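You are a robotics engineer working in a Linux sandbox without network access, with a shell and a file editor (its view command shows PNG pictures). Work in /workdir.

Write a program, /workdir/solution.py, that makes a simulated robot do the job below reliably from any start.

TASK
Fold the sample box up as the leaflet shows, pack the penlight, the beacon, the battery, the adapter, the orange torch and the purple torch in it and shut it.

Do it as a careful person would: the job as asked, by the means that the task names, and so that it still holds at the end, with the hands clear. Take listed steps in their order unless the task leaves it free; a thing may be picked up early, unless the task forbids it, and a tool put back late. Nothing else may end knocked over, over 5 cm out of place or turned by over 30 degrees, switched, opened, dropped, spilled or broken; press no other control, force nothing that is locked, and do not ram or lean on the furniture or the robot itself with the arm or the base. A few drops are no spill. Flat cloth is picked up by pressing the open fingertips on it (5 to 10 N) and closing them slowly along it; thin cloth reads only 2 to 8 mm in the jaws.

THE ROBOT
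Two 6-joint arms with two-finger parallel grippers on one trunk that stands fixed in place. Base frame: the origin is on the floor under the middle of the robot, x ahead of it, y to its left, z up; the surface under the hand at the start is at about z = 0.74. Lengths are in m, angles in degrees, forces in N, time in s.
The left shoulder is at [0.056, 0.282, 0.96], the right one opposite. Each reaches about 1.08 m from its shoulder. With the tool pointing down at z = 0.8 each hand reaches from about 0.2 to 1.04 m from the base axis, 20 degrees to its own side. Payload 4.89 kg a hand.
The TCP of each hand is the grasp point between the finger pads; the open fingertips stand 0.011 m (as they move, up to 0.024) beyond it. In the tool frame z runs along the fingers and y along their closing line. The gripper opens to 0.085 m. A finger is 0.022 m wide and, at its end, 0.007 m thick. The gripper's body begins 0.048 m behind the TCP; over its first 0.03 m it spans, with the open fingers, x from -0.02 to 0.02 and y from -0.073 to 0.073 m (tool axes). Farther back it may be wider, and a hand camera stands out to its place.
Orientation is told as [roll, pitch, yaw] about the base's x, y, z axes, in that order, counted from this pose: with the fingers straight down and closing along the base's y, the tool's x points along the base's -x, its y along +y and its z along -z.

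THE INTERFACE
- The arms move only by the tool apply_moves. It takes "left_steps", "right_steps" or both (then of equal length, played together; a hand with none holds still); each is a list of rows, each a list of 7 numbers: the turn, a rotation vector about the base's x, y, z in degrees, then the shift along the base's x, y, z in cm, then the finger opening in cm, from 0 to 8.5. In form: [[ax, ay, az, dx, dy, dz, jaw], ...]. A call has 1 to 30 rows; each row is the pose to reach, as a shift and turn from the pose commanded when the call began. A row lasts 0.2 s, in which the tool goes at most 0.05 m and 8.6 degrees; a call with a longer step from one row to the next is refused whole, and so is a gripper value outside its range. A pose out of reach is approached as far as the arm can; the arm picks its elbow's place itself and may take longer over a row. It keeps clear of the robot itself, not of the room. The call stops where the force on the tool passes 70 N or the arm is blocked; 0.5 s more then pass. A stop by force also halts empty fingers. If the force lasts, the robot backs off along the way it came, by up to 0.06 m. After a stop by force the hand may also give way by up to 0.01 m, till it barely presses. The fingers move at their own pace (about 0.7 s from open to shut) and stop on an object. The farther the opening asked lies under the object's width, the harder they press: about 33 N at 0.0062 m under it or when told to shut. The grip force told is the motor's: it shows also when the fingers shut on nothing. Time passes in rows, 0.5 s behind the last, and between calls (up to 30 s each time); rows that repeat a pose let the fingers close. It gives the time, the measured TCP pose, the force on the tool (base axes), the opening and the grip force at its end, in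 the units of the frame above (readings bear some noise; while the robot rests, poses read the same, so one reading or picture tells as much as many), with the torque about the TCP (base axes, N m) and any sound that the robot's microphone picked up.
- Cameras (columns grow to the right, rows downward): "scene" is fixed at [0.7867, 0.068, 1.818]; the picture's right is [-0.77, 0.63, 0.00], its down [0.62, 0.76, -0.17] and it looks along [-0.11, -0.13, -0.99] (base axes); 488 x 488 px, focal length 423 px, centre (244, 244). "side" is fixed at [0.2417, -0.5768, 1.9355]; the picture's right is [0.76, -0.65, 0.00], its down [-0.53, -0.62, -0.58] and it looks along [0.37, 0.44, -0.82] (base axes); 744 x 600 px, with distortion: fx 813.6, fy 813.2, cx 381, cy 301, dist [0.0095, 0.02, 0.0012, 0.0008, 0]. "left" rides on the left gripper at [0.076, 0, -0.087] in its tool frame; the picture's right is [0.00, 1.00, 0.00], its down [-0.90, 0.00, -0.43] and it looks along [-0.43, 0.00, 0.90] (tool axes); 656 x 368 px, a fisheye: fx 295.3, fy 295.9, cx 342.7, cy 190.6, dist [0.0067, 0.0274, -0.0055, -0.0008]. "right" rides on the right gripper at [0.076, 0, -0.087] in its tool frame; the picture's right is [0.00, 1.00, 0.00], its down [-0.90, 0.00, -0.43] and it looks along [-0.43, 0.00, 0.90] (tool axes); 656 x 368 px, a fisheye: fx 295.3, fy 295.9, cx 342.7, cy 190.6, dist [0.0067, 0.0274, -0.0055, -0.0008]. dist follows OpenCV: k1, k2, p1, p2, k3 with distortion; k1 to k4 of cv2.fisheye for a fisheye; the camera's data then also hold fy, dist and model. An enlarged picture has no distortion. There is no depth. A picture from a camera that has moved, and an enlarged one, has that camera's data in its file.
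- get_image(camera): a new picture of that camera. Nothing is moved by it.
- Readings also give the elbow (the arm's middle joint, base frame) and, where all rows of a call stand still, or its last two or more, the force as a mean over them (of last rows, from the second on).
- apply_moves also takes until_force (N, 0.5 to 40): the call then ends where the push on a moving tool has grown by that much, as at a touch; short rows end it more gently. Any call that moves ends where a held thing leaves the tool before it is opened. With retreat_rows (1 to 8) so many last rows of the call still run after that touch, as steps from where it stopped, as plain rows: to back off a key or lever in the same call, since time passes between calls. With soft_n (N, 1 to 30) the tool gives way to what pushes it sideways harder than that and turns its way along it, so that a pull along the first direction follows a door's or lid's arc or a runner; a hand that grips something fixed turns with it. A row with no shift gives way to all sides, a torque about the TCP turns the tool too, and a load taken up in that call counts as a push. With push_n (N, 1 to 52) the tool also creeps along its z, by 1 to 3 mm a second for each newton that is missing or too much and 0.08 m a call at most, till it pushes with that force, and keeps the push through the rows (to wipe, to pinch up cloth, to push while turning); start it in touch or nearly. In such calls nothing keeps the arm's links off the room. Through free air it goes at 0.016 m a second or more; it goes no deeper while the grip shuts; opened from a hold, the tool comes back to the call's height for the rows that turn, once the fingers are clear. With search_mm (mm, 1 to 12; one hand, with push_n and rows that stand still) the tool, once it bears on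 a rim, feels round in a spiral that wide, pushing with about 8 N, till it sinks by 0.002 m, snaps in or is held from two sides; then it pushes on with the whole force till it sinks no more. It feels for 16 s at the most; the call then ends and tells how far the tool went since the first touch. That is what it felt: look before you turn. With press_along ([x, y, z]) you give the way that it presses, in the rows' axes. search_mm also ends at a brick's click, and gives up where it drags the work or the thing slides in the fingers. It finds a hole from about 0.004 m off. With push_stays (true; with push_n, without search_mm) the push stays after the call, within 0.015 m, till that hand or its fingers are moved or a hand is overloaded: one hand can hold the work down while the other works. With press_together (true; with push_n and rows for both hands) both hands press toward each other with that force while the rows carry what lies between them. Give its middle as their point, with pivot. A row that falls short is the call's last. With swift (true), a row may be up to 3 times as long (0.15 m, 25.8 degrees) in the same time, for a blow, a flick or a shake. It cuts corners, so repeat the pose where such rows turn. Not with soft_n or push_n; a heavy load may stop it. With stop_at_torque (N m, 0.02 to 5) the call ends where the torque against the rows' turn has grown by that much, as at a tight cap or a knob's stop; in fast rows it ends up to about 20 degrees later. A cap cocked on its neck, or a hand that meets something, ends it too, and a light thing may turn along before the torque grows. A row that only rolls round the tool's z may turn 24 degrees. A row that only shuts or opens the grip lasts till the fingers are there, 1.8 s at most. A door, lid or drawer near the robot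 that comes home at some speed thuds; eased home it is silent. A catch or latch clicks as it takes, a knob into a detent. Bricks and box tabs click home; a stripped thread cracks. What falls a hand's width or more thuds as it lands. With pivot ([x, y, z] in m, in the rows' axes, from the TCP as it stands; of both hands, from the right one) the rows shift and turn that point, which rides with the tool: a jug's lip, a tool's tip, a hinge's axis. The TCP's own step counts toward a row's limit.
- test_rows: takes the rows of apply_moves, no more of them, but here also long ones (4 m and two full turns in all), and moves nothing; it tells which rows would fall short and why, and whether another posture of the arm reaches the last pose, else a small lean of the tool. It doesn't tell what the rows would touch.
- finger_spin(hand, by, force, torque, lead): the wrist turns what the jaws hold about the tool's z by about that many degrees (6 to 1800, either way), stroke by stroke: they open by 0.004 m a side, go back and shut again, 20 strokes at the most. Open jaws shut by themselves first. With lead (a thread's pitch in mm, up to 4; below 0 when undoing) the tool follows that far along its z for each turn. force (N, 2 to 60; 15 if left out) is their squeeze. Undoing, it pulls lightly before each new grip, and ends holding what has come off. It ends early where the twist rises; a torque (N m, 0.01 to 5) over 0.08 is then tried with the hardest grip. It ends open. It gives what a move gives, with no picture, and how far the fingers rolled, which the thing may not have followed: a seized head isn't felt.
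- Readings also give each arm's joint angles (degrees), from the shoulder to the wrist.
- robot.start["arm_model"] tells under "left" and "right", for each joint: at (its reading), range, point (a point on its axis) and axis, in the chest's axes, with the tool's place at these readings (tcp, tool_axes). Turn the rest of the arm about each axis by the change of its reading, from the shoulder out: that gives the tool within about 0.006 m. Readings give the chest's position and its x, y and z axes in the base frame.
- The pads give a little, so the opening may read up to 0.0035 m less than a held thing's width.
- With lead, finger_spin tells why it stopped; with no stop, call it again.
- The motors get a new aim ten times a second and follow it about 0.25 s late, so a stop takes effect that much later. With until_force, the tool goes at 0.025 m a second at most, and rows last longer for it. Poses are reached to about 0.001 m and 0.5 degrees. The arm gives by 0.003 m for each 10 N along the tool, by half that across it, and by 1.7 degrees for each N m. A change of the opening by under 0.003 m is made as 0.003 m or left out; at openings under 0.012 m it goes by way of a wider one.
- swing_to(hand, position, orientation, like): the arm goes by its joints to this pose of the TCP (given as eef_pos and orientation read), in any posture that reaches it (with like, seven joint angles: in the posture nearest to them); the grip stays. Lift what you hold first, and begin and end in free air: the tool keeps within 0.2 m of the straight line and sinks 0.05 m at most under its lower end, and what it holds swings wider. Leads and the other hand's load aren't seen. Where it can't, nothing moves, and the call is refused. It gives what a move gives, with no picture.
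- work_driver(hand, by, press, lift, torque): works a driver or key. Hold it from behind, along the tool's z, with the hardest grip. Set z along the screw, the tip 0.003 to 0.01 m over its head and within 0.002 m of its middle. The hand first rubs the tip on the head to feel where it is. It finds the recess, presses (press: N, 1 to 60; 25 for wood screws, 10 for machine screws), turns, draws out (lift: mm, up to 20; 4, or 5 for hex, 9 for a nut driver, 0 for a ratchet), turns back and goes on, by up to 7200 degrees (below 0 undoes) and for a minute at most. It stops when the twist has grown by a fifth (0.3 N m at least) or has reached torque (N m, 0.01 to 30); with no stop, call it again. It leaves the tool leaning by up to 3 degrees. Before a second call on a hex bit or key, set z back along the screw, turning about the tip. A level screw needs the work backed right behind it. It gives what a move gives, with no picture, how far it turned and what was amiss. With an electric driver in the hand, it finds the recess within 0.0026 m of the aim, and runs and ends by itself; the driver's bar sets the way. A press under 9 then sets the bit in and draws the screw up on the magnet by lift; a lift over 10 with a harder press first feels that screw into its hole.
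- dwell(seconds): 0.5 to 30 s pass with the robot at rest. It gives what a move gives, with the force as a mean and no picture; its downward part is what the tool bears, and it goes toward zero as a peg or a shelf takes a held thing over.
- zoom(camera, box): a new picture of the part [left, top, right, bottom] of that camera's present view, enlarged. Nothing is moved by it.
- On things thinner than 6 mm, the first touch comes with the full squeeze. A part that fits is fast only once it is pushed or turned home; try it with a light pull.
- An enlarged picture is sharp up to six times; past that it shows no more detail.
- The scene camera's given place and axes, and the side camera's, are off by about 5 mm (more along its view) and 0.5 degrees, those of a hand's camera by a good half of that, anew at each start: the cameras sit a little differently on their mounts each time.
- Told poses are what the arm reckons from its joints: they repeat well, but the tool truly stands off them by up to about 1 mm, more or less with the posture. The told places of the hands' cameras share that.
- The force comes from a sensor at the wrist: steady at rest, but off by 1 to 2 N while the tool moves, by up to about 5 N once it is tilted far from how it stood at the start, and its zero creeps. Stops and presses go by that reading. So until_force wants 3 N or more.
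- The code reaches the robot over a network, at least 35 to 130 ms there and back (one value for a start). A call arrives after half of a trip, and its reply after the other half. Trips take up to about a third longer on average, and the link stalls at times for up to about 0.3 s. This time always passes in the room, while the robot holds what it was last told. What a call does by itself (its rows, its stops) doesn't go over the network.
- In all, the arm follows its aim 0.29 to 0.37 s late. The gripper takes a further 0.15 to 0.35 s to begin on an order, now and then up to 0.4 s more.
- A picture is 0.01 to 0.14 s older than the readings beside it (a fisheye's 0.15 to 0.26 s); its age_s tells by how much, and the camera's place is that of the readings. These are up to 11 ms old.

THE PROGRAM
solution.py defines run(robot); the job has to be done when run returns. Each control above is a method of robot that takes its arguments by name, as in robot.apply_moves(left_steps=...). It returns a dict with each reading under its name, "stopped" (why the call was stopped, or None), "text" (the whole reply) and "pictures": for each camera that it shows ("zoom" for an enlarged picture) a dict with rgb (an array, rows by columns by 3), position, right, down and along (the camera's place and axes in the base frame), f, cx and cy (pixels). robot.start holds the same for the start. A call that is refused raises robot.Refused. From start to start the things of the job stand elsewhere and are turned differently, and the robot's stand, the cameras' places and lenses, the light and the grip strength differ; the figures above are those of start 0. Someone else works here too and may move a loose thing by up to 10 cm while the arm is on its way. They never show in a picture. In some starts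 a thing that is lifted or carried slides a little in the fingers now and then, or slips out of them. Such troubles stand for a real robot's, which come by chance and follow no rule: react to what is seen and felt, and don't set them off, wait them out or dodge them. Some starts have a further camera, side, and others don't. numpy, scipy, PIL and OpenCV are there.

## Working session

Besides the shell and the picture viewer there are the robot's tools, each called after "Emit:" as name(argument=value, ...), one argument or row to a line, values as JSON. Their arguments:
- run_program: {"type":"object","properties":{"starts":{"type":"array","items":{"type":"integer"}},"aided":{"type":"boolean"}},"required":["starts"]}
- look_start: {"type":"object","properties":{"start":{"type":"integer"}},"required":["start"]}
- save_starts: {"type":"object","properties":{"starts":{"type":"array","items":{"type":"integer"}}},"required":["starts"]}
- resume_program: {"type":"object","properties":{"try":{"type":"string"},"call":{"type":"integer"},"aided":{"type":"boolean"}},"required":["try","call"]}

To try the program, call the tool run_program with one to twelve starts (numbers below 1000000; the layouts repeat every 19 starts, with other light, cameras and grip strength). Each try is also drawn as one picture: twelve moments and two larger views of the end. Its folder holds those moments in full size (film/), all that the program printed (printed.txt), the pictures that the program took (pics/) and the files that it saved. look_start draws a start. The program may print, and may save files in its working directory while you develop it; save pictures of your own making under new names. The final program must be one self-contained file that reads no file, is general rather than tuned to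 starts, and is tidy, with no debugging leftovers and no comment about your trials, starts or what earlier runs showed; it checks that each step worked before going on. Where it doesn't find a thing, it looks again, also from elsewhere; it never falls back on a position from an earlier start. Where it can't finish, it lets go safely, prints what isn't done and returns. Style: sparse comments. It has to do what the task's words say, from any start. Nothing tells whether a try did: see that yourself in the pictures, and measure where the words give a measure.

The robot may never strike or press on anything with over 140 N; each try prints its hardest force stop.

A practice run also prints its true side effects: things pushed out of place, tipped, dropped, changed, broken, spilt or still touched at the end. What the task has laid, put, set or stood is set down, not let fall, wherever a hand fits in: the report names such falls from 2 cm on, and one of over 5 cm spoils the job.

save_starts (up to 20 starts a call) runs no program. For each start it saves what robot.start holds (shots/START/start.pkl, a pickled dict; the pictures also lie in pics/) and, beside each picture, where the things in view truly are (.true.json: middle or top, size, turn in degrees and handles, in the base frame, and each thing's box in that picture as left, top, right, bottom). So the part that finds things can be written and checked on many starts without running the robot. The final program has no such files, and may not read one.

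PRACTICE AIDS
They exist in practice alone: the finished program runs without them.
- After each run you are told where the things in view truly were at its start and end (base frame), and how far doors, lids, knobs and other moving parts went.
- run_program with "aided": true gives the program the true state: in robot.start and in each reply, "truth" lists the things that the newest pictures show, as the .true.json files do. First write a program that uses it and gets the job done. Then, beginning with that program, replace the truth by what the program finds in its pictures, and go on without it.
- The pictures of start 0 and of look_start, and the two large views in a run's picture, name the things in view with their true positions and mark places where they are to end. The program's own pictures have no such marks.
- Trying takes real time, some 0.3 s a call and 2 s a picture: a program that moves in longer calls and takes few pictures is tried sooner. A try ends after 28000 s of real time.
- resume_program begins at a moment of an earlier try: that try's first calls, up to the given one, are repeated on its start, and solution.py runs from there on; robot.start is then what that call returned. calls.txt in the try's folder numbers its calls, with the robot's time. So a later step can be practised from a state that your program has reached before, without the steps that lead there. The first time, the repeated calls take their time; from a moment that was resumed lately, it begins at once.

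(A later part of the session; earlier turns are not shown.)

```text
truly, at the start (base frame, m): sample box middle [0.694, 0.009, 0.741], turned -7.0 degrees; penlight middle [0.625, 0.428, 0.749], turned -39.0 degrees; sample box inside top [0.694, 0.01, 0.743], turned -7.0 degrees; beacon middle [0.807, 0.423, 0.753], turned 71.0 degrees; battery middle [0.894, 0.204, 0.748], turned -98.0 degrees; adapter middle [0.935, 0.01, 0.751], turned 51.0 degrees; torch middle [0.62, -0.229, 0.751], turned -4.0 degrees; torch middle [0.869, -0.204, 0.751], turned 3.0 degrees; sample box left front ear middle [0.57, -0.095, 0.741], turned to -0.0 degrees (shut 90.0, open 0.0); sample box inner wall middle [0.674, -0.162, 0.741], turned to 0.0 degrees (shut 90.0, open 0.0); sample box left lid wing middle [0.621, 0.25, 0.741], turned to 0.0 degrees (shut 90.0, open 0.0); sample box wall top middle [0.677, -0.134, 0.741], turned to -0.0 degrees (shut 90.0, open 0.0); sample box front wall middle [0.68, -0.107, 0.741], turned to -0.0 degrees (shut 90.0, open 0.0); sample box left side middle [0.584, 0.022, 0.741], turned to 0.0 degrees (shut 90.0, open 0.0); sample box lid flap middle [0.734, 0.34, 0.741], turned to 0.0 degrees (shut 90.0, open 0.0); sample box lid middle [0.721, 0.234, 0.741], turned to 0.0 degrees (shut 90.0, open 0.0)
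truly, at the end (base frame, m): sample box middle [0.7, 0.008, 0.741], turned -7.0 degrees; penlight middle [0.707, 0.075, 0.752], turned -7.0 degrees; sample box inside top [0.701, 0.009, 0.743], turned -7.0 degrees; beacon middle [0.713, -0.041, 0.756], turned -17.0 degrees; battery middle [0.751, -0.016, 0.751], turned -15.0 degrees; adapter middle [0.669, -0.009, 0.754], turned -7.0 degrees; torch middle [0.664, 0.037, 0.754], turned -2.0 degrees; torch middle [0.738, 0.028, 0.754], turned -3.0 degrees; sample box wall top middle [0.69, -0.08, 0.791], turned to 86.7 degrees (shut 90.0, open 0.0); sample box front wall middle [0.69, -0.084, 0.766], turned to 89.4 degrees (shut 90.0, open 0.0); sample box left front ear middle [0.633, -0.073, 0.766], turned to 89.6 degrees (shut 90.0, open 0.0); sample box inner wall middle [0.69, -0.077, 0.767], turned to 92.5 degrees (shut 90.0, open 0.0); sample box lid flap middle [0.691, -0.072, 0.768], turned to 86.5 degrees (shut 90.0, open 0.0); sample box right front ear middle [0.747, -0.087, 0.766], turned to 89.6 degrees (shut 90.0, open 0.0); sample box lid middle [0.701, 0.015, 0.789], turned to 93.2 degrees (shut 90.0, open 0.0); sample box left side middle [0.615, 0.018, 0.766], turned to 89.9 degrees (shut 90.0, open 0.0)
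truly, parts that move: sample box left front ear turns from 90 (shut) to 0 (open) degrees: -0 at the start, -73.9 to 149.1 on the way, 89.6 at the end; sample box inner wall turns from 90 (shut) to 0 (open) degrees: 0 at the start, 0 to 109.2 on the way, 92.5 at the end; sample box left lid wing turns from 90 (shut) to 0 (open) degrees: 0 at the start, 0 to 154.2 on the way, 91.9 at the end; sample box wall top turns from 90 (shut) to 0 (open) degrees: -0 at the start, -0 to 97.9 on the way, 86.7 at the end; sample box front wall turns from 90 (shut) to 0 (open) degrees: -0 at the start, -0 to 90.5 on the way, 89.4 at the end; sample box left side turns from 90 (shut) to 0 (open) degrees: 0 at the start, 0 to 159.4 on the way, 89.9 at the end; sample box lid flap turns from 90 (shut) to 0 (open) degrees: 0 at the start, 0 to 108.4 on the way, 86.5 at the end; sample box lid turns from 90 (shut) to 0 (open) degrees: 0 at the start, -0.3 to 93.2 on the way, 93.2 at the end
done

start 29: the program ran to its end; ended at 1036 s after 519 calls; force stops 2, the hardest at 70 N; side effects: none; picture: runs/057_start29/film.png
truly, at the start (base frame, m): sample box middle [0.75, -0.064, 0.741], turned -11.0 degrees; penlight middle [0.787, 0.436, 0.749], turned 111.0 degrees; sample box inside top [0.75, -0.063, 0.743], turned -11.0 degrees; beacon middle [0.677, 0.442, 0.753], turned -161.0 degrees; battery middle [0.908, 0.336, 0.748], turned 71.0 degrees; adapter middle [0.953, 0.0, 0.751], turned -143.0 degrees; torch middle [0.6, -0.267, 0.751], turned -11.0 degrees; torch middle [0.71, -0.289, 0.751], turned -16.0 degrees; sample box left front ear middle [0.619, -0.159, 0.741], turned to -0.0 degrees (shut 90.0, open 0.0); sample box inner wall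 middle [0.718, -0.233, 0.741], turned to 0.0 degrees (shut 90.0, open 0.0); sample box wall top middle [0.723, -0.206, 0.741], turned to -0.0 degrees (shut 90.0, open 0.0); sample box front wall middle [0.728, -0.179, 0.741], turned to -0.0 degrees (shut 90.0, open 0.0); sample box left lid wing middle [0.693, 0.181, 0.741], turned to 0.0 degrees (shut 90.0, open 0.0); sample box left back ear middle [0.662, 0.07, 0.741], turned to 0.0 degrees (shut 90.0, open 0.0); sample box left side middle [0.641, -0.044, 0.741], turned to 0.0 degrees (shut 90.0, open 0.0); sample box right front ear middle [0.837, -0.2, 0.741], turned to -0.0 degrees (shut 90.0, open 0.0)
truly, at the end (base frame, m): sample box middle [0.739, -0.049, 0.741], turned -10.0 degrees; penlight middle [0.748, 0.016, 0.752], turned 171.0 degrees; sample box inside top [0.739, -0.047, 0.743], turned -10.0 degrees; beacon middle [0.741, -0.102, 0.756], turned 99.0 degrees; battery middle [0.776, -0.074, 0.751], turned 168.0 degrees; adapter middle [0.706, -0.066, 0.754], turned -12.0 degrees; torch middle [0.704, -0.017, 0.754], turned -10.0 degrees; torch middle [0.776, -0.032, 0.754], turned -8.0 degrees; sample box wall top middle [0.723, -0.136, 0.791], turned to 87.8 degrees (shut 90.0, open 0.0); sample box front wall middle [0.722, -0.139, 0.766], turned to 89.4 degrees (shut 90.0, open 0.0); sample box left front ear middle [0.667, -0.126, 0.766], turned to 89.6 degrees (shut 90.0, open 0.0); sample box inner wall middle [0.724, -0.132, 0.767], turned to 91.4 degrees (shut 90.0, open 0.0); sample box lid flap middle [0.724, -0.128, 0.767], turned to 86.1 degrees (shut 90.0, open 0.0); sample box right front ear middle [0.779, -0.146, 0.766], turned to 89.6 degrees (shut 90.0, open 0.0); sample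 box lid middle [0.74, -0.042, 0.789], turned to 93.6 degrees (shut 90.0, open 0.0); red gear middle [0.635, -0.625, 0.752], turned -90.0 degrees
truly, parts that move: sample box left front ear turns from 90 (shut) to 0 (open) degrees: -0 at the start, -73.2 to 148.8 on the way, 89.6 at the end; sample box inner wall turns from 90 (shut) to 0 (open) degrees: 0 at the start, 0 to 106.7 on the way, 91.4 at the end; sample box wall top turns from 90 (shut) to 0 (open) degrees: -0 at the start, -0 to 97.5 on the way, 87.8 at the end; sample box front wall turns from 90 (shut) to 0 (open) degrees: -0 at the start, -0 to 90.4 on the way, 89.4 at the end; sample box left lid wing turns from 90 (shut) to 0 (open) degrees: 0 at the start, 0 to 154.8 on the way, 92.2 at the end; sample box left back ear turns from 90 (shut) to 0 (open) degrees: 0 at the start, -73.2 to 158.9 on the way, 94.6 at the end; sample box left side turns from 90 (shut) to 0 (open) degrees: 0 at the start, 0 to 159.2 on the way, 90 at the end; sample box right front ear turns from 90 (shut) to 0 (open) degrees: -0 at the start, -72 to 142.7 on the way, 89.6 at the end
Trouble: the right arm stopped: stopped in row 3 (left hand): the force on the tool passed its limit at 70 N (the readings are from after the stop); the commanded pose is now the measured one
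Trouble: the right arm stopped: stopped in row 3 (left hand): the force on the tool passed its limit at 70 N (the readings are from after the stop); the commanded pose is now the measured one
done

start 30: the program ran to its end; ended at 750 s after 366 calls; force stops 0; side effects: none; picture: runs/057_start30/film.png
truly, at the start (base frame, m): sample box middle [0.61, -0.162, 0.741], turned -1.0 degrees; penlight middle [0.61, 0.291, 0.749], turned 56.0 degrees; sample box inside top [0.61, -0.16, 0.743], turned -1.0 degrees; beacon middle [0.774, 0.316, 0.753], turned -12.0 degrees; battery middle [0.765, 0.164, 0.748], turned 3.0 degrees; adapter middle [0.684, -0.553, 0.751], turned -22.0 degrees; torch middle [0.503, -0.378, 0.751], turned 6.0 degrees; torch middle [0.691, -0.407, 0.751], turned 32.0 degrees; sample box left lid wing middle [0.514, 0.071, 0.741], turned to 0.0 degrees (shut 90.0, open 0.0); sample box lid middle [0.615, 0.066, 0.741], turned to 0.0 degrees (shut 90.0, open 0.0); sample box left front ear middle [0.496, -0.277, 0.741], turned to -0.0 degrees (shut 90.0, open 0.0); sample box inner wall middle [0.606, -0.333, 0.741], turned to 0.0 degrees (shut 90.0, open 0.0); sample box wall top middle [0.607, -0.306, 0.741], turned to -0.0 degrees (shut 90.0, open 0.0); sample box lid flap middle [0.617, 0.172, 0.741], turned to 0.0 degrees (shut 90.0, open 0.0); sample box front wall middle [0.607, -0.278, 0.741], turned to -0.0 degrees (shut 90.0, open 0.0); sample box left back ear middle [0.502, -0.044, 0.741], turned to 0.0 degrees (shut 90.0, open 0.0)
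truly, at the end (base frame, m): sample box middle [0.615, -0.162, 0.741], turned -1.0 degrees; penlight middle [0.615, -0.095, 0.752], turned -1.0 degrees; sample box inside top [0.615, -0.16, 0.743], turned -1.0 degrees; battery middle [0.661, -0.181, 0.751], turned -3.0 degrees; torch middle [0.576, -0.137, 0.754], turned 0.0 degrees; torch middle [0.649, -0.138, 0.754], turned 1.0 degrees; sample box wall top middle [0.613, -0.25, 0.791], turned to 89.9 degrees (shut 90.0, open 0.0); sample box front wall middle [0.613, -0.253, 0.766], turned to 89.4 degrees (shut 90.0, open 0.0); sample box left front ear middle [0.556, -0.249, 0.766], turned to 89.6 degrees (shut 90.0, open 0.0); sample box inner wall middle [0.613, -0.246, 0.766], turned to 89.3 degrees (shut 90.0, open 0.0); sample box lid flap middle [0.613, -0.242, 0.769], turned to 86.6 degrees (shut 90.0, open 0.0); sample box right front ear middle [0.671, -0.251, 0.766], turned to 89.6 degrees (shut 90.0, open 0.0); sample box lid middle [0.615, -0.155, 0.79], turned to 93.0 degrees (shut 90.0, open 0.0); sample box left side middle [0.528, -0.16, 0.766], turned to 90.0 degrees (shut 90.0, open 0.0); sample box left lid wing middle [0.533, -0.156, 0.77], turned to 92.1 degrees (shut 90.0, open 0.0); sample box right lid wing middle [0.696, -0.159, 0.77], turned to 92.7 degrees (shut 90.0, open 0.0)
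truly, parts that move: sample box left lid wing turns from 90 (shut) to 0 (open) degrees: 0 at the start, 0 to 154.6 on the way, 92.1 at the end; sample box lid turns from 90 (shut) to 0 (open) degrees: 0 at the start, -0.3 to 93 on the way, 93 at the end; sample box left front ear turns from 90 (shut) to 0 (open) degrees: -0 at the start, -74.5 to 149.4 on the way, 89.6 at the end; sample box inner wall turns from 90 (shut) to 0 (open) degrees: 0 at the start, 0 to 104.6 on the way, 89.3 at the end; sample box wall top turns from 90 (shut) to 0 (open) degrees: -0 at the start, -0 to 97.3 on the way, 89.9 at the end; sample box lid flap turns from 90 (shut) to 0 (open) degrees: 0 at the start, 0 to 101.1 on the way, 86.6 at the end; sample box front wall turns from 90 (shut) to 0 (open) degrees: -0 at the start, -0 to 90.4 on the way, 89.4 at the end; sample box left back ear turns from 90 (shut) to 0 (open) degrees: 0 at the start, -74.5 to 158.5 on the way, 94.3 at the end
done
```

```bash
cd /workdir/dev; python3 br.py 057 | sed -E 's/ns9[3-6] fs9[3-6] //; s/ns8[7-9] nfe(8[6-9]|9[01]) fs(8[89]|90) ffe8[3-8] nbe9[2-7] fbe9[2-7] //; s/flap4[45] nw9[0-4] fw9[0-4] //; s/back2[5-7] back3[7-9] //'
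```

```text
# 057_start19 |0@0 |1@18 mv:pen mv:bea mv:ora mv:pur slid[-60 -40 ] slid[-10 -10 ] |2@116/188s |3@154 |4@193 cc |5@219 |6@272 |7@299/658s survey S1 pen[-2 65 12] S2 bea[10 -52 16] S3 bat[46 -17 11] FOUND377 ada[2.6 11.7] S4 ada[-45 -21 14] S5 tor[-41 25 14] S6 tor[34 24 14] |8@437/869s lid1 back88 lid91 flap87 done
# 057_start20 |0@0 |1@18 |2@18/27s PEEL35(0.3,-17.9) ns4 fs94 ns95 |3@75 |4@114 cc |5@140 |6@193 |7@221/543s survey S1 pen[-4 65 12] S2 bea[11 -51 16] SLIP280[104.3 419.5 108.4] S2 SLIP307[158.6 244.9 115.8] thud ERR[2.6 -0.6] S2 FOUND352 bat[6.7 2.2] ERR[2.6 -0.6] S3 bat[38 -16 16] FOUND377 ada[-7.4 10.6] S4 ada[-48 -21 14] ERR[2.7 0.8] S5 tor[-41 24 14] S6 tor[32 22 14] |8@437/889s lid1 back88 lid93 flap87 done
# 057_start21 |0@0 |1@18 mv:ada |2@34/56s |3@72 |4@111 cc |5@137 |6@190 |7@218/514s survey S1 pen[-1 66 12] S2 bea[10 -51 16] S3 bat[48 -16 11] S4 ada[-28 -21 14] S5 tor[-41 23 14] S6 tor[34 23 14] |8@356/721s lid-1 back89 lid93 flap87 done
# 057_start22 |0@0 missing ['penlight', 'battery'] |1@18 |2@55/93s 
  !!70 the right arm stopped:  3 (left hand):  at 70 N  ['fold_sides:1182', 'fold_panels:1167', 'fold:1147', 'g:1502', 'peel:1129', 'press:562', 'move:555']
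   ns1 fs-2 |3@118 |4@157 cc |5@183 |6@236 |7@264/595s survey S1 pen[-3 65 12] S2 bea[10 -53 16] S3 bat[47 -17 11] FOUND380 ada[6.9 -6.1] 393:set it True dz 5.9 w44.9 S4 ada[-26 -20 14] S5 tor[-42 23 14] S6 tor[32 24 14] |8@441/875s lid0 back88 lid93 flap87 done
# 057_start23 |0@0 |1@18 mv:bat |2@34/57s ERR[0.4 -2.6] |3@72 |4@110 PEEL139(-15.7,-26.7) cc |5@150 |6@204 |7@231/549s survey S1 pen[-3 65 12] S2 bea[8 -50 16] S3 bat[41 -16 11] SLIP324[-20.3 399.8 262.9] S3 S4 ada[-28 -21 14] S5 tor[-41 23 14] S6 tor[33 25 14] |8@397/788s lid0 back88 lid93 flap86 done
# 057_start24 |0@0 missing ['penlight', 'adapter'] |1@18 mv:bea mv:pen slid[-60 140 ] mv:bat mv:bea mv:pen slid[-10 60 ] |2@174/305s |3@212 |4@251 cc |5@277 ERR[2.9 1. ] |6@330 |7@357/772s survey S1 pen[-4 67 12] S2 bea[11 -50 16] S3 bat[46 -17 11] S4 ada[-32 -21 14] S5 tor[-42 24 14] S6 tor[33 22 14] |8@493/978s lid-1 back88 lid93 flap87 done
# 057_start25 |0@0 missing ['beacon', 'battery'] |1@18 mv:bea |2@67/120s |3@105 |4@144 cc |5@170 |6@224 |7@251/602s survey S1 pen[-2 63 12] S2 bea[8 -54 16] S3 bat[40 -18 11] S4 ada[-30 -20 14] S5 tor[-42 26 14] S6 tor[33 24 14] |8@402/834s lid0 back88 lid93 flap87 done
# 057_start26 |0@0 |1@18 |2@18/26s |3@56 |4@95 cc |5@121 PEEL181(-40.2,-39.4) PEEL197(-40.1,-39.4) nw100 |6@215 |7@243/594s survey S1 pen[-3 66 12] S2 bea[9 -50 16] S3 bat[42 -16 11] S4 ada[-30 -22 14] S5 tor[-42 23 14] S6 tor[33 24 14] |8@397/824s lid0 back88 lid93 flap87 done
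# 057_start27 |0@0 missing ['battery'] |1@18 |2@25/41s PEEL40(-1.5,-13.3) ns2 fs95 ns95 |3@79 |4@117 cc |5@143 |6@196 |7@224/540s survey S1 pen[-1 67 12] S2 bea[12 -51 16] S3 bat[42 -15 11] S4 ada[-29 -21 14] S5 tor[-40 23 14] S6 tor[34 22 14] |8@362/751s lid0 back89 lid94 flap86 done
# 057_start28 |0@0 missing ['adapter'] |1@18 mv:bat mv:ada mv:ora |2@97/155s |3@135 |4@174 PEEL203(-18.3,-30.4) cc |5@214 |6@267 |7@295/648s survey S1 pen[-2 67 12] SLIP331[10.4 -53.2 108.2] S2 bea[20 -42 16] slot battery [52.5 -13.5 0. ] 356:set it True dz 11.6 w35.1 S3 bat[53 -12 11] S4 ada[-28 -20 14] S5 tor[-41 24 14] S6 bat[52 -19 11] tor[34 23 14] |8@429/841s lid-1 back89 lid93 flap86 done
# 057_start29 |0@0 missing ['adapter'] |1@18 FOUND52 ada[11. 6.2] mv:pur FOUND71 ada[10.8 6.4] mv:ada slid[-30 20 ] |2@94/159s 
  !!108 the right arm stopped:  3 (left hand):  at 70 N  ['fold_sides:1182', 'fold_panels:1167', 'fold:1147', 'g:1502', 'peel:1129', 'press:562', 'move:555']
   
  !!132 the right arm stopped:  3 (left hand):  at 70 N  ['fold_sides:1182', 'fold_panels:1167', 'fold:1147', 'g:1502', 'peel:1129', 'press:562', 'move:555']
   FOUND145 ada[9. 6.7] mv:ada |3@195 |4@234 cc |5@260 flap44 nw92 fw95 |6@313 |7@341/748s survey S1 pen[-3 65 12] S2 bea[11 -51 16] S3 bat[41 -15 11] S4 ada[-29 -20 14] S5 tor[-42 26 14] S6 tor[33 25 14] |8@492/980s lid-1 back88 lid94 flap86 done
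# 057_start30 |0@0 |1@18 |2@18/27s |3@56 |4@94 cc |5@120 |6@173 |7@200/490s survey S1 pen[-3 65 12] S2 bea[10 -51 16] S3 bat[46 -16 11] S4 ada[-29 -21 14] S5 tor[-40 23 14] S6 tor[32 24 14] |8@338/694s lid0 back87 lid93 flap87 done
```

```bash
cd /workdir/dev; wc -l *.py
```

```text
   181 a_geo.py
   163 b_vis.py
    38 br.py
    14 build.py
    86 c_items.py
   154 d_arm.py
    21 e1.py
    16 e10.py
    19 e11.py
    16 e12.py
    17 e13.py
    30 e14.py
    34 e15.py
    29 e2.py
    19 e3.py
    16 e4.py
     3 e5.py
    17 e6.py
    15 e7.py
    15 e8.py
    10 e9.py
   173 e_bench.py
     4 ed.py
   243 f_carry.py
    82 f_pack.py
   314 g_fold.py
    64 h_run.py
    28 lg.py
    94 lib.py
    15 m.py
   227 prim.py
    21 t1.py
    19 t10.py
    11 t11.py
    12 t12.py
    18 t13.py
    19 t14.py
    19 t2.py
    22 t3.py
    18 t4.py
    21 t5.py
    14 t6.py
     9 t7.py
    16 t8.py
    14 t9.py
    25 tr.py
    19 x1.py
   117 z_dbg.py
  2551 total
```

```bash
cd /workdir/dev; cat g_fold.py
```

```text
def ray(out, degrees):
    c, s = cos_sin(degrees)
    return vec(*out, 0) * c + UP * s


class Edge:
    """A flat panel's free edge, worked on with the side of the shut fingertips."""

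    def __init__(self, bench, arm, name, length, yaw=0):
        _, crease, self.out, _ = PANELS[name]
        self.bench, self.arm, self.length = bench, arm, length
        self.crease, self.tool = vec(*crease, CARD / 2), bench.box.tool(yaw)

    def at(self, out, up, y=0):
        """The fingers' inner corner this far out from the crease and above it."""
        return self.bench.at(self.crease + vec(*self.out, 0) * (out + PAD) + (0, y, up), self.tool)

    def polar(self):
        spoke = self.bench.box.local(self.arm.tip) - self.crease
        out = spoke[:2] @ self.out - PAD
        return np.hypot(out, spoke[2]), np.degrees(np.arctan2(spoke[2], out))

    def peel(self, y, force):
        """Press the edge towards its crease, so that friction lifts it."""
        arm, axes = self.arm, self.bench.box.axes
        for gap in (0.004, 0.009):
            self.bench.travel(arm, self.at(self.length + gap, 0.035, y))
            if not arm.touch(self.at(self.length + gap, 0.008, y), 6) and not arm.touch(self.at(self.length + gap, -0.005, y), 3, step=0.002):
                arm.move(self.at(self.length + gap, -0.001, y))
            if arm.tip[2] < TABLE + 0.0022:
                break
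        if arm.tip[2] > TABLE + 0.008:
            raise Failed('something lies in the way of the fingers')
        arm.touch(self.bench.offset(arm.aim, -0.014 * ray(self.out, 0)), 5, step=0.002)
        # pulling towards the robot makes the fingertips rise, so that pull is aimed downwards
        for level in sorted({8, force}):
            arm.press(level, axes @ -ray(self.out, 18 * (self.out[0] > 0)))
        off = self.polar()[0] - self.length - 0.001
        if abs(off) < 0.008:
            self.bench.box = self.bench.box.shifted(off * axes[:2, :2] @ self.out)
        radius, angle = self.polar()
        for goal in (14, 33, 50):
            turns = np.linspace(angle, goal, int(np.radians(abs(goal - angle)) * radius / 0.004) + 2)[1:]
            arc = [self.bench.offset(arm.aim, (ray(self.out, a) - ray(self.out, angle)) * radius) for a in turns]
            arm.press(force, axes @ -ray(self.out, (angle + goal) / 2), *arc)
            radius, angle = self.polar()
            if radius < 0.8 * self.length:
                break
        return off #DBG

    def against(self, angle, y):
        """The fingers against the panel's outer face when it stands at this angle."""
        c, s = cos_sin(angle)
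        if angle <= 90:
            return self.at(self.length * c + CARD / 2 * s, min(0.68 * self.length, self.length * s - 0.012), y)
        up = min(0.68 * self.length, 0.8 * self.length * s - CARD / 2 * c)
        return self.at((up + CARD / 2 * c) * c / s + CARD / 2 * s, up, y)

    def fold(self, peel_y, push_y, top, seconds, flat):
        """Lift the panel if it lies flat, then push it over to top; it springs back about half way."""
        arm, outside = self.arm, self.length + 0.007
        if flat:
            self.peel(peel_y, 21)
            arm.withdraw(self.at(outside + 0.002, 0.7 * self.length, peel_y), self.at(outside, 0.012, push_y),
                         self.at(outside - 0.002, 0.004, push_y), step=0.012)
        else:
            self.bench.travel(arm, self.at(outside, 0.004, push_y))
        arm.move(*(self.against(angle, push_y) for angle in (*range(28, top, 9), top)), step=0.008, rest=1)
        if seconds:
            arm.wait(seconds)
        clear = self.at(self.length * cos_sin(0.45 * top)[0], 0.68 * self.length, push_y)
        arm.move(*(self.against(angle, push_y) for angle in range(top - 10, 90, -15)), clear, step=0.012)
        arm.withdraw(raised(clear, 0.04), step=0.03)


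def fold_panels(bench, arm, plans, lookout):
    """Fold each panel till it is seen to rest at its least angle or more."""
    due = list(plans)
    for attempt in range(4):
        for name in due:
            length, yaw, peel_y, push_y, top, seconds, least = plans[name]
            flat = bench.box.folds.get(name, 0) < 15
            Edge(bench, arm, name, length, yaw).fold(peel_y, push_y, top + 3 * attempt * (not flat), seconds, flat)
            bench.expect({name: least + 6})
            if name in SIDES:
                bench.expect({name.replace('side', ear): -38 for ear in ('front ear', 'back ear')})
        bench.hover(arm, *lookout)
        bench.locate(arm, unknown=due, slack=0.001)
        due = [name for name in due if bench.box.folds[name] < plans[name][-1]]
        if not due:
            return
    raise Failed(' and '.join(due) + ' would not stay folded')


def fold_sides(bench):
    bench.hold(bench.back, 0.008, 42)
    plans = {name: (WALL, 0, -0.005, -0.062, 167, 10, 89) for name in SIDES}
    fold_panels(bench, bench.front, plans, ((0, -0.1, 0.13), 90))


def fold_ear(bench, arm, name, top, seconds):
    side, crease, out, _ = PANELS[name]
    across, tool = PANELS[side][2], bench.box.tool()
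    upright, inward = ray(across, bench.box.folds[side]), ray(across, bench.box.folds[side] + 90)
    hinge = vec(SIDE_X * across[0], crease[1], CARD / 2) + upright * 0.02

    def against(angle, gap=0):
        c, s = cos_sin(angle)
        normal = (vec(*out, 0) * s - inward * c) * (1, 1, 0)
        normal /= np.linalg.norm(normal)
        standoff = CARD / 2 + gap + abs(normal) @ (PAD, 0.008, 0)
        return bench.at(hinge + (vec(*out, 0) * c + inward * s) * 0.038 + normal * standoff, tool)

    first = min(bench.box.folds[name], 0.5 * top)
    bench.travel(arm, against(first, 0.014))
    arm.move(*map(against, np.linspace(first, top, 14)), step=0.012, rest=1)
    arm.wait(seconds)
    arm.move(*map(against, np.linspace(top, 70, 6)), step=0.015)
    arm.move(raised(arm.aim, 0.05))
    bench.expect({name: 0.59 * top})


def fold_ears(bench):
    for holder, ear, top, seconds in ((bench.back, 'front ear', 151, 10), (bench.front, 'back ear', 160, 10)):
        arm = bench.other(holder)
        if holder is bench.front:
            bench.let_go(arm)
            bench.park(arm)
            bench.hold(holder, -0.02, 25)
        due = ['near ' + ear, 'far ' + ear]
        for _ in range(3):
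            for name in due:
                fold_ear(bench, arm, name, top, seconds)
            bench.hover(arm, (0.03, PANELS[due[0]][1][1] * 1.3, 0.13))
            bench.locate(arm)
            due = [name for name in due if bench.box.folds[name] < 55]
            if not due:
                break
        else:
            raise Failed(' and '.join(due) + ' would not stay folded')
    bench.let_go(bench.front)
    bench.park(bench.front)


def roll_front_wall(bench):
    """Raise the front wall, roll the inner wall over the ears and press its tabs into the slots."""
    arm = bench.front
    bench.hold(bench.back, 0.037, 40)
    edge = Edge(bench, arm, 'front', -FRONT_EDGE - WALL_Y, 90)
    upright, leaning = bench.box.tool(90), bench.box.tool(90, lean_y=9)

    def path(tool, *points):
        return [bench.at((0, y / 1000, z / 1000), tool) for y, z in points]

    for attempt in range(3):
        arm.clicks = 0
        edge.peel(0, 8)
        arm.withdraw(*path(upright, (-207, 55), (-212, 30), (-210, 6)), step=0.01)
        arm.move(*path(upright, (-201, 14), (-181, 44), (-156, 66), (-131, 79), (-111, 83), (-91, 83)), step=0.008)
        arm.move(*path(upright, (-76, 79), (-66, 70), (-58, 60), (-53, 51), (-50, 41), (-51, 30), (-54, 22)),
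                 *path(leaning, (-49, 12), (-49, 6.5), (-66, 6.5)), step=0.004)
        arm.move(*path(leaning, (-80.6 - attempt, 6.5)), step=0.002, rest=2)
        arm.move(*path(leaning, (-60, 10), (-60, 70)), *path(upright, (-88, 70), (-88, 60)), step=0.012)
        arm.move(*path(upright, (-88, 44 - attempt)), step=0.002, rest=3)
        arm.withdraw(*path(upright, (-88, 90)))
        if arm.clicks >= 2:
            break
    else:
        raise Failed('the tabs did not click into their slots')
    bench.expect({name: 90 for name in (*SIDES, 'near front ear', 'far front ear', 'front', 'top', 'inner')})
    bench.let_go(bench.back)
    bench.park(bench.back)


def crease_lid(bench):
    """Crease the wings and the flap while the table backs the lid. The flap's spring will hold it shut."""
    bench.hold(bench.front, 0.2, 42)
    plans = {name: (FLAP, 0, 0.215, 0.275, 158, 10, 87) for name in WINGS[::-1]}
    plans['flap'] = (FLAP, -90, 0, 0, 92, 0, 38)
    fold_panels(bench, bench.back, plans, ((0, 0.34, 0.13), -90))
    bench.let_go(bench.front)


def behind_lid(bench, angle, reach=None):
    """The fingers against the lid's outside; the angle is that of the back wall and the lid together."""
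    lean = np.interp(angle, (20, 50, 100, 160), (46, 35, 35, 12))
    reach = np.interp(angle, (100, 140), (0.148, 0.065)) if reach is None else reach
    finger, across = ray((0, 1), 90 - lean), ray((0, 1), -lean)
    lid, normal = ray((0, 1), angle), ray((0, 1), angle - 90)
    hinge = vec(0, WALL_Y, CARD / 2) + WALL * ray((0, 1), min(angle, 90))
    if angle < 90 - lean:
        point = hinge + LID * lid - (LID - reach) * finger + (PAD + CARD / 2) * across
    else:
        point = hinge + reach * lid + normal * (CARD / 2 + PAD * abs(across @ normal))
    return bench.at(point, bench.box.tool(-90, lean_y=lean))


def lift_lid(bench):
    """Swing the lid up by its flap, far enough for it to rest where fingers fit behind it."""
    arm, first = bench.back, bench.box.folds.get('back', 0)

    def at_flap(angle, jaw=0):
        flap = angle + np.interp(angle, (0, 35, 72), (68, 52, 38))
        point = vec(0, WALL_Y, CARD / 2) + (WALL + LID) * ray((0, 1), angle) + 0.019 * ray((0, 1), flap)
        return bench.at(point, bench.box.tool(lean_y=90 - flap), jaw)

    def backed_off(pose):
        return pose._replace(position=pose.position - pose.rotation[:, 2] * 0.05)

    astride = bench.offset(at_flap(first, 0.04), 0.008 * ray((0, 1), first - 22))
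    bench.travel(arm, backed_off(astride))
    arm.move(astride, step=0.02)
    arm.move(at_flap(first, 0.025), at_flap(first), rest=4)
    arm.move(*map(at_flap, np.linspace(first, 72, 16)), step=0.02)
    arm.wait(6)
    arm.move(*map(at_flap, range(66, 25, -5)), step=0.02)
    arm.set_jaw(0.05)
    arm.move(backed_off(arm.aim))
    bench.expect({'back': 25})


def push_lid(bench, poses):
    bench.travel(bench.back, bench.offset(poses[0], (0, 0.06, 0)))
    bench.back.move(*poses, step=0.02)


def lid_arc(bench, last):
    """The fingers' way from just behind the lid till it stands at this angle."""
    first = bench.box.folds['back'] + bench.box.folds.get('lid', 0) - 8
    return [behind_lid(bench, angle) for angle in (*np.arange(first, last - 2, 4.5), last)]


def raise_lid(bench):
    arm = bench.back
    bench.hold(bench.front, -0.02, 25)
    for _ in range(4):
        lifted = bench.box.folds.get('back', 0) > 18
        if lifted:
            push_lid(bench, lid_arc(bench, 101))
            arm.wait(6)
            arm.move(*(behind_lid(bench, angle) for angle in range(95, 29, -5)), step=0.02)
            arm.move(bench.offset(arm.aim, (0, 0.05, 0)))
            bench.expect(LID_UP)
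        else:
            lift_lid(bench)
        bench.park(arm)
        bench.locate(arm, unknown=['back'], slack=0.001)
        if lifted and bench.box.folds['back'] > 32:
            return bench.let_go(bench.front)
    raise Failed('the back wall would not stay up')


def tuck_flap(bench):
    """Lower the lid with one hand while the other steadies the box and turns the flap in."""
    front, back = bench.front, bench.back

    def corner(y, z, lean, side):
        """The front hand leaning outwards with its outer (-1) or inner (1) corner at y, z."""
        c, s = cos_sin(lean)
        return bench.at((0, y - side * PAD * c, z - side * PAD * s), bench.box.tool(90, lean_y=-lean))

    def at_flap(lid, flap, lean):
        """The front hand against the flap's edge, with the flap pointing down by its angle."""
        _, y, z = vec(0, WALL_Y - CARD / 2, RIM) + LID * ray((0, 1), lid) + FLAP * ray((0, -1), -flap)
        under = min(0.027, z - 0.059)
        return corner(y + under * np.tan(np.radians(lean)), z - under, lean, 1)

    def lower(*angles, step):
        back.move(*(behind_lid(bench, angle) for angle in angles), step=step)

    for y in (-0.089, -0.0915, -0.0865):
        bench.travel(front, corner(y, 0.062, 40, -1))
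        front.touch(corner(y, 0.045, 40, -1))
        front.press(15, -UP, push_stays=True)
        if abs(front.position[2] - corner(y, RIM, 40, -1).position[2]) < 0.0025:
            break
        bench.let_go(front)
    else:
        raise Failed('the front wall is not where it was seen')
    if bench.box.folds['lid'] < 30:
        push_lid(bench, lid_arc(bench, 153))
    else:
        # a lid that is bent already would come down on the ears, so the back wall is pushed upright first
        stages = (90, -0.018), (90, -0.006), (135, 0), (150, 0.012), (153, 0.03)
        push_lid(bench, [behind_lid(bench, *stage) for stage in stages])
    front.withdraw(corner(y, 0.062, 40, -1), corner(-0.14, 0.07, 40, -1), corner(-0.13, 0.075, 0, 1))
    lower(158, 162, step=0.008)
    front.move(*(at_flap(159, angle, 0) for angle in (20, 30, 38, 45)), step=0.006)
    # the flap's edge has to slide down the finger as it turns in: that friction keeps the box from sliding
    stages = np.linspace((159, 45, 0, 162), (165, 88, 16, 171), 13)[1:]
    move_together(front, [at_flap(*stage[:3]) for stage in stages],
                  back, [behind_lid(bench, stage[3]) for stage in stages])
    lower(176, step=0.002)
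    front.move(corner(-0.1, 0.062, 16, 1), corner(-0.13, 0.09, 16, 1), step=0.015)
    lower(180, step=0.002)
    front.move(corner(-0.13, 0.11, 16, 1), corner(-0.076, 0.1, 16, -1), corner(-0.076, 0.075, 16, -1), step=0.02)
    front.move(corner(-0.076, RIM, 16, -1), step=0.002, rest=2)
    back.withdraw(raised(back.aim, 0.06))
    front.withdraw(raised(front.aim, 0.06))


def shut(bench):
    for _ in range(3):
        bench.park(bench.back)
        bench.hover(bench.front, (0, -0.1, 0.15), 90)
        bench.locate(*bench.arms)
        tuck_flap(bench)
        bench.expect({name: 90 for name in PANELS if name != 'base'})
        bench.review(('lid', 'back'), or_else=SPRUNG_OPEN)
        if bench.box.folds['lid'] + bench.box.folds['back'] > 176:
            return
    raise Failed('the lid would not stay shut')
```

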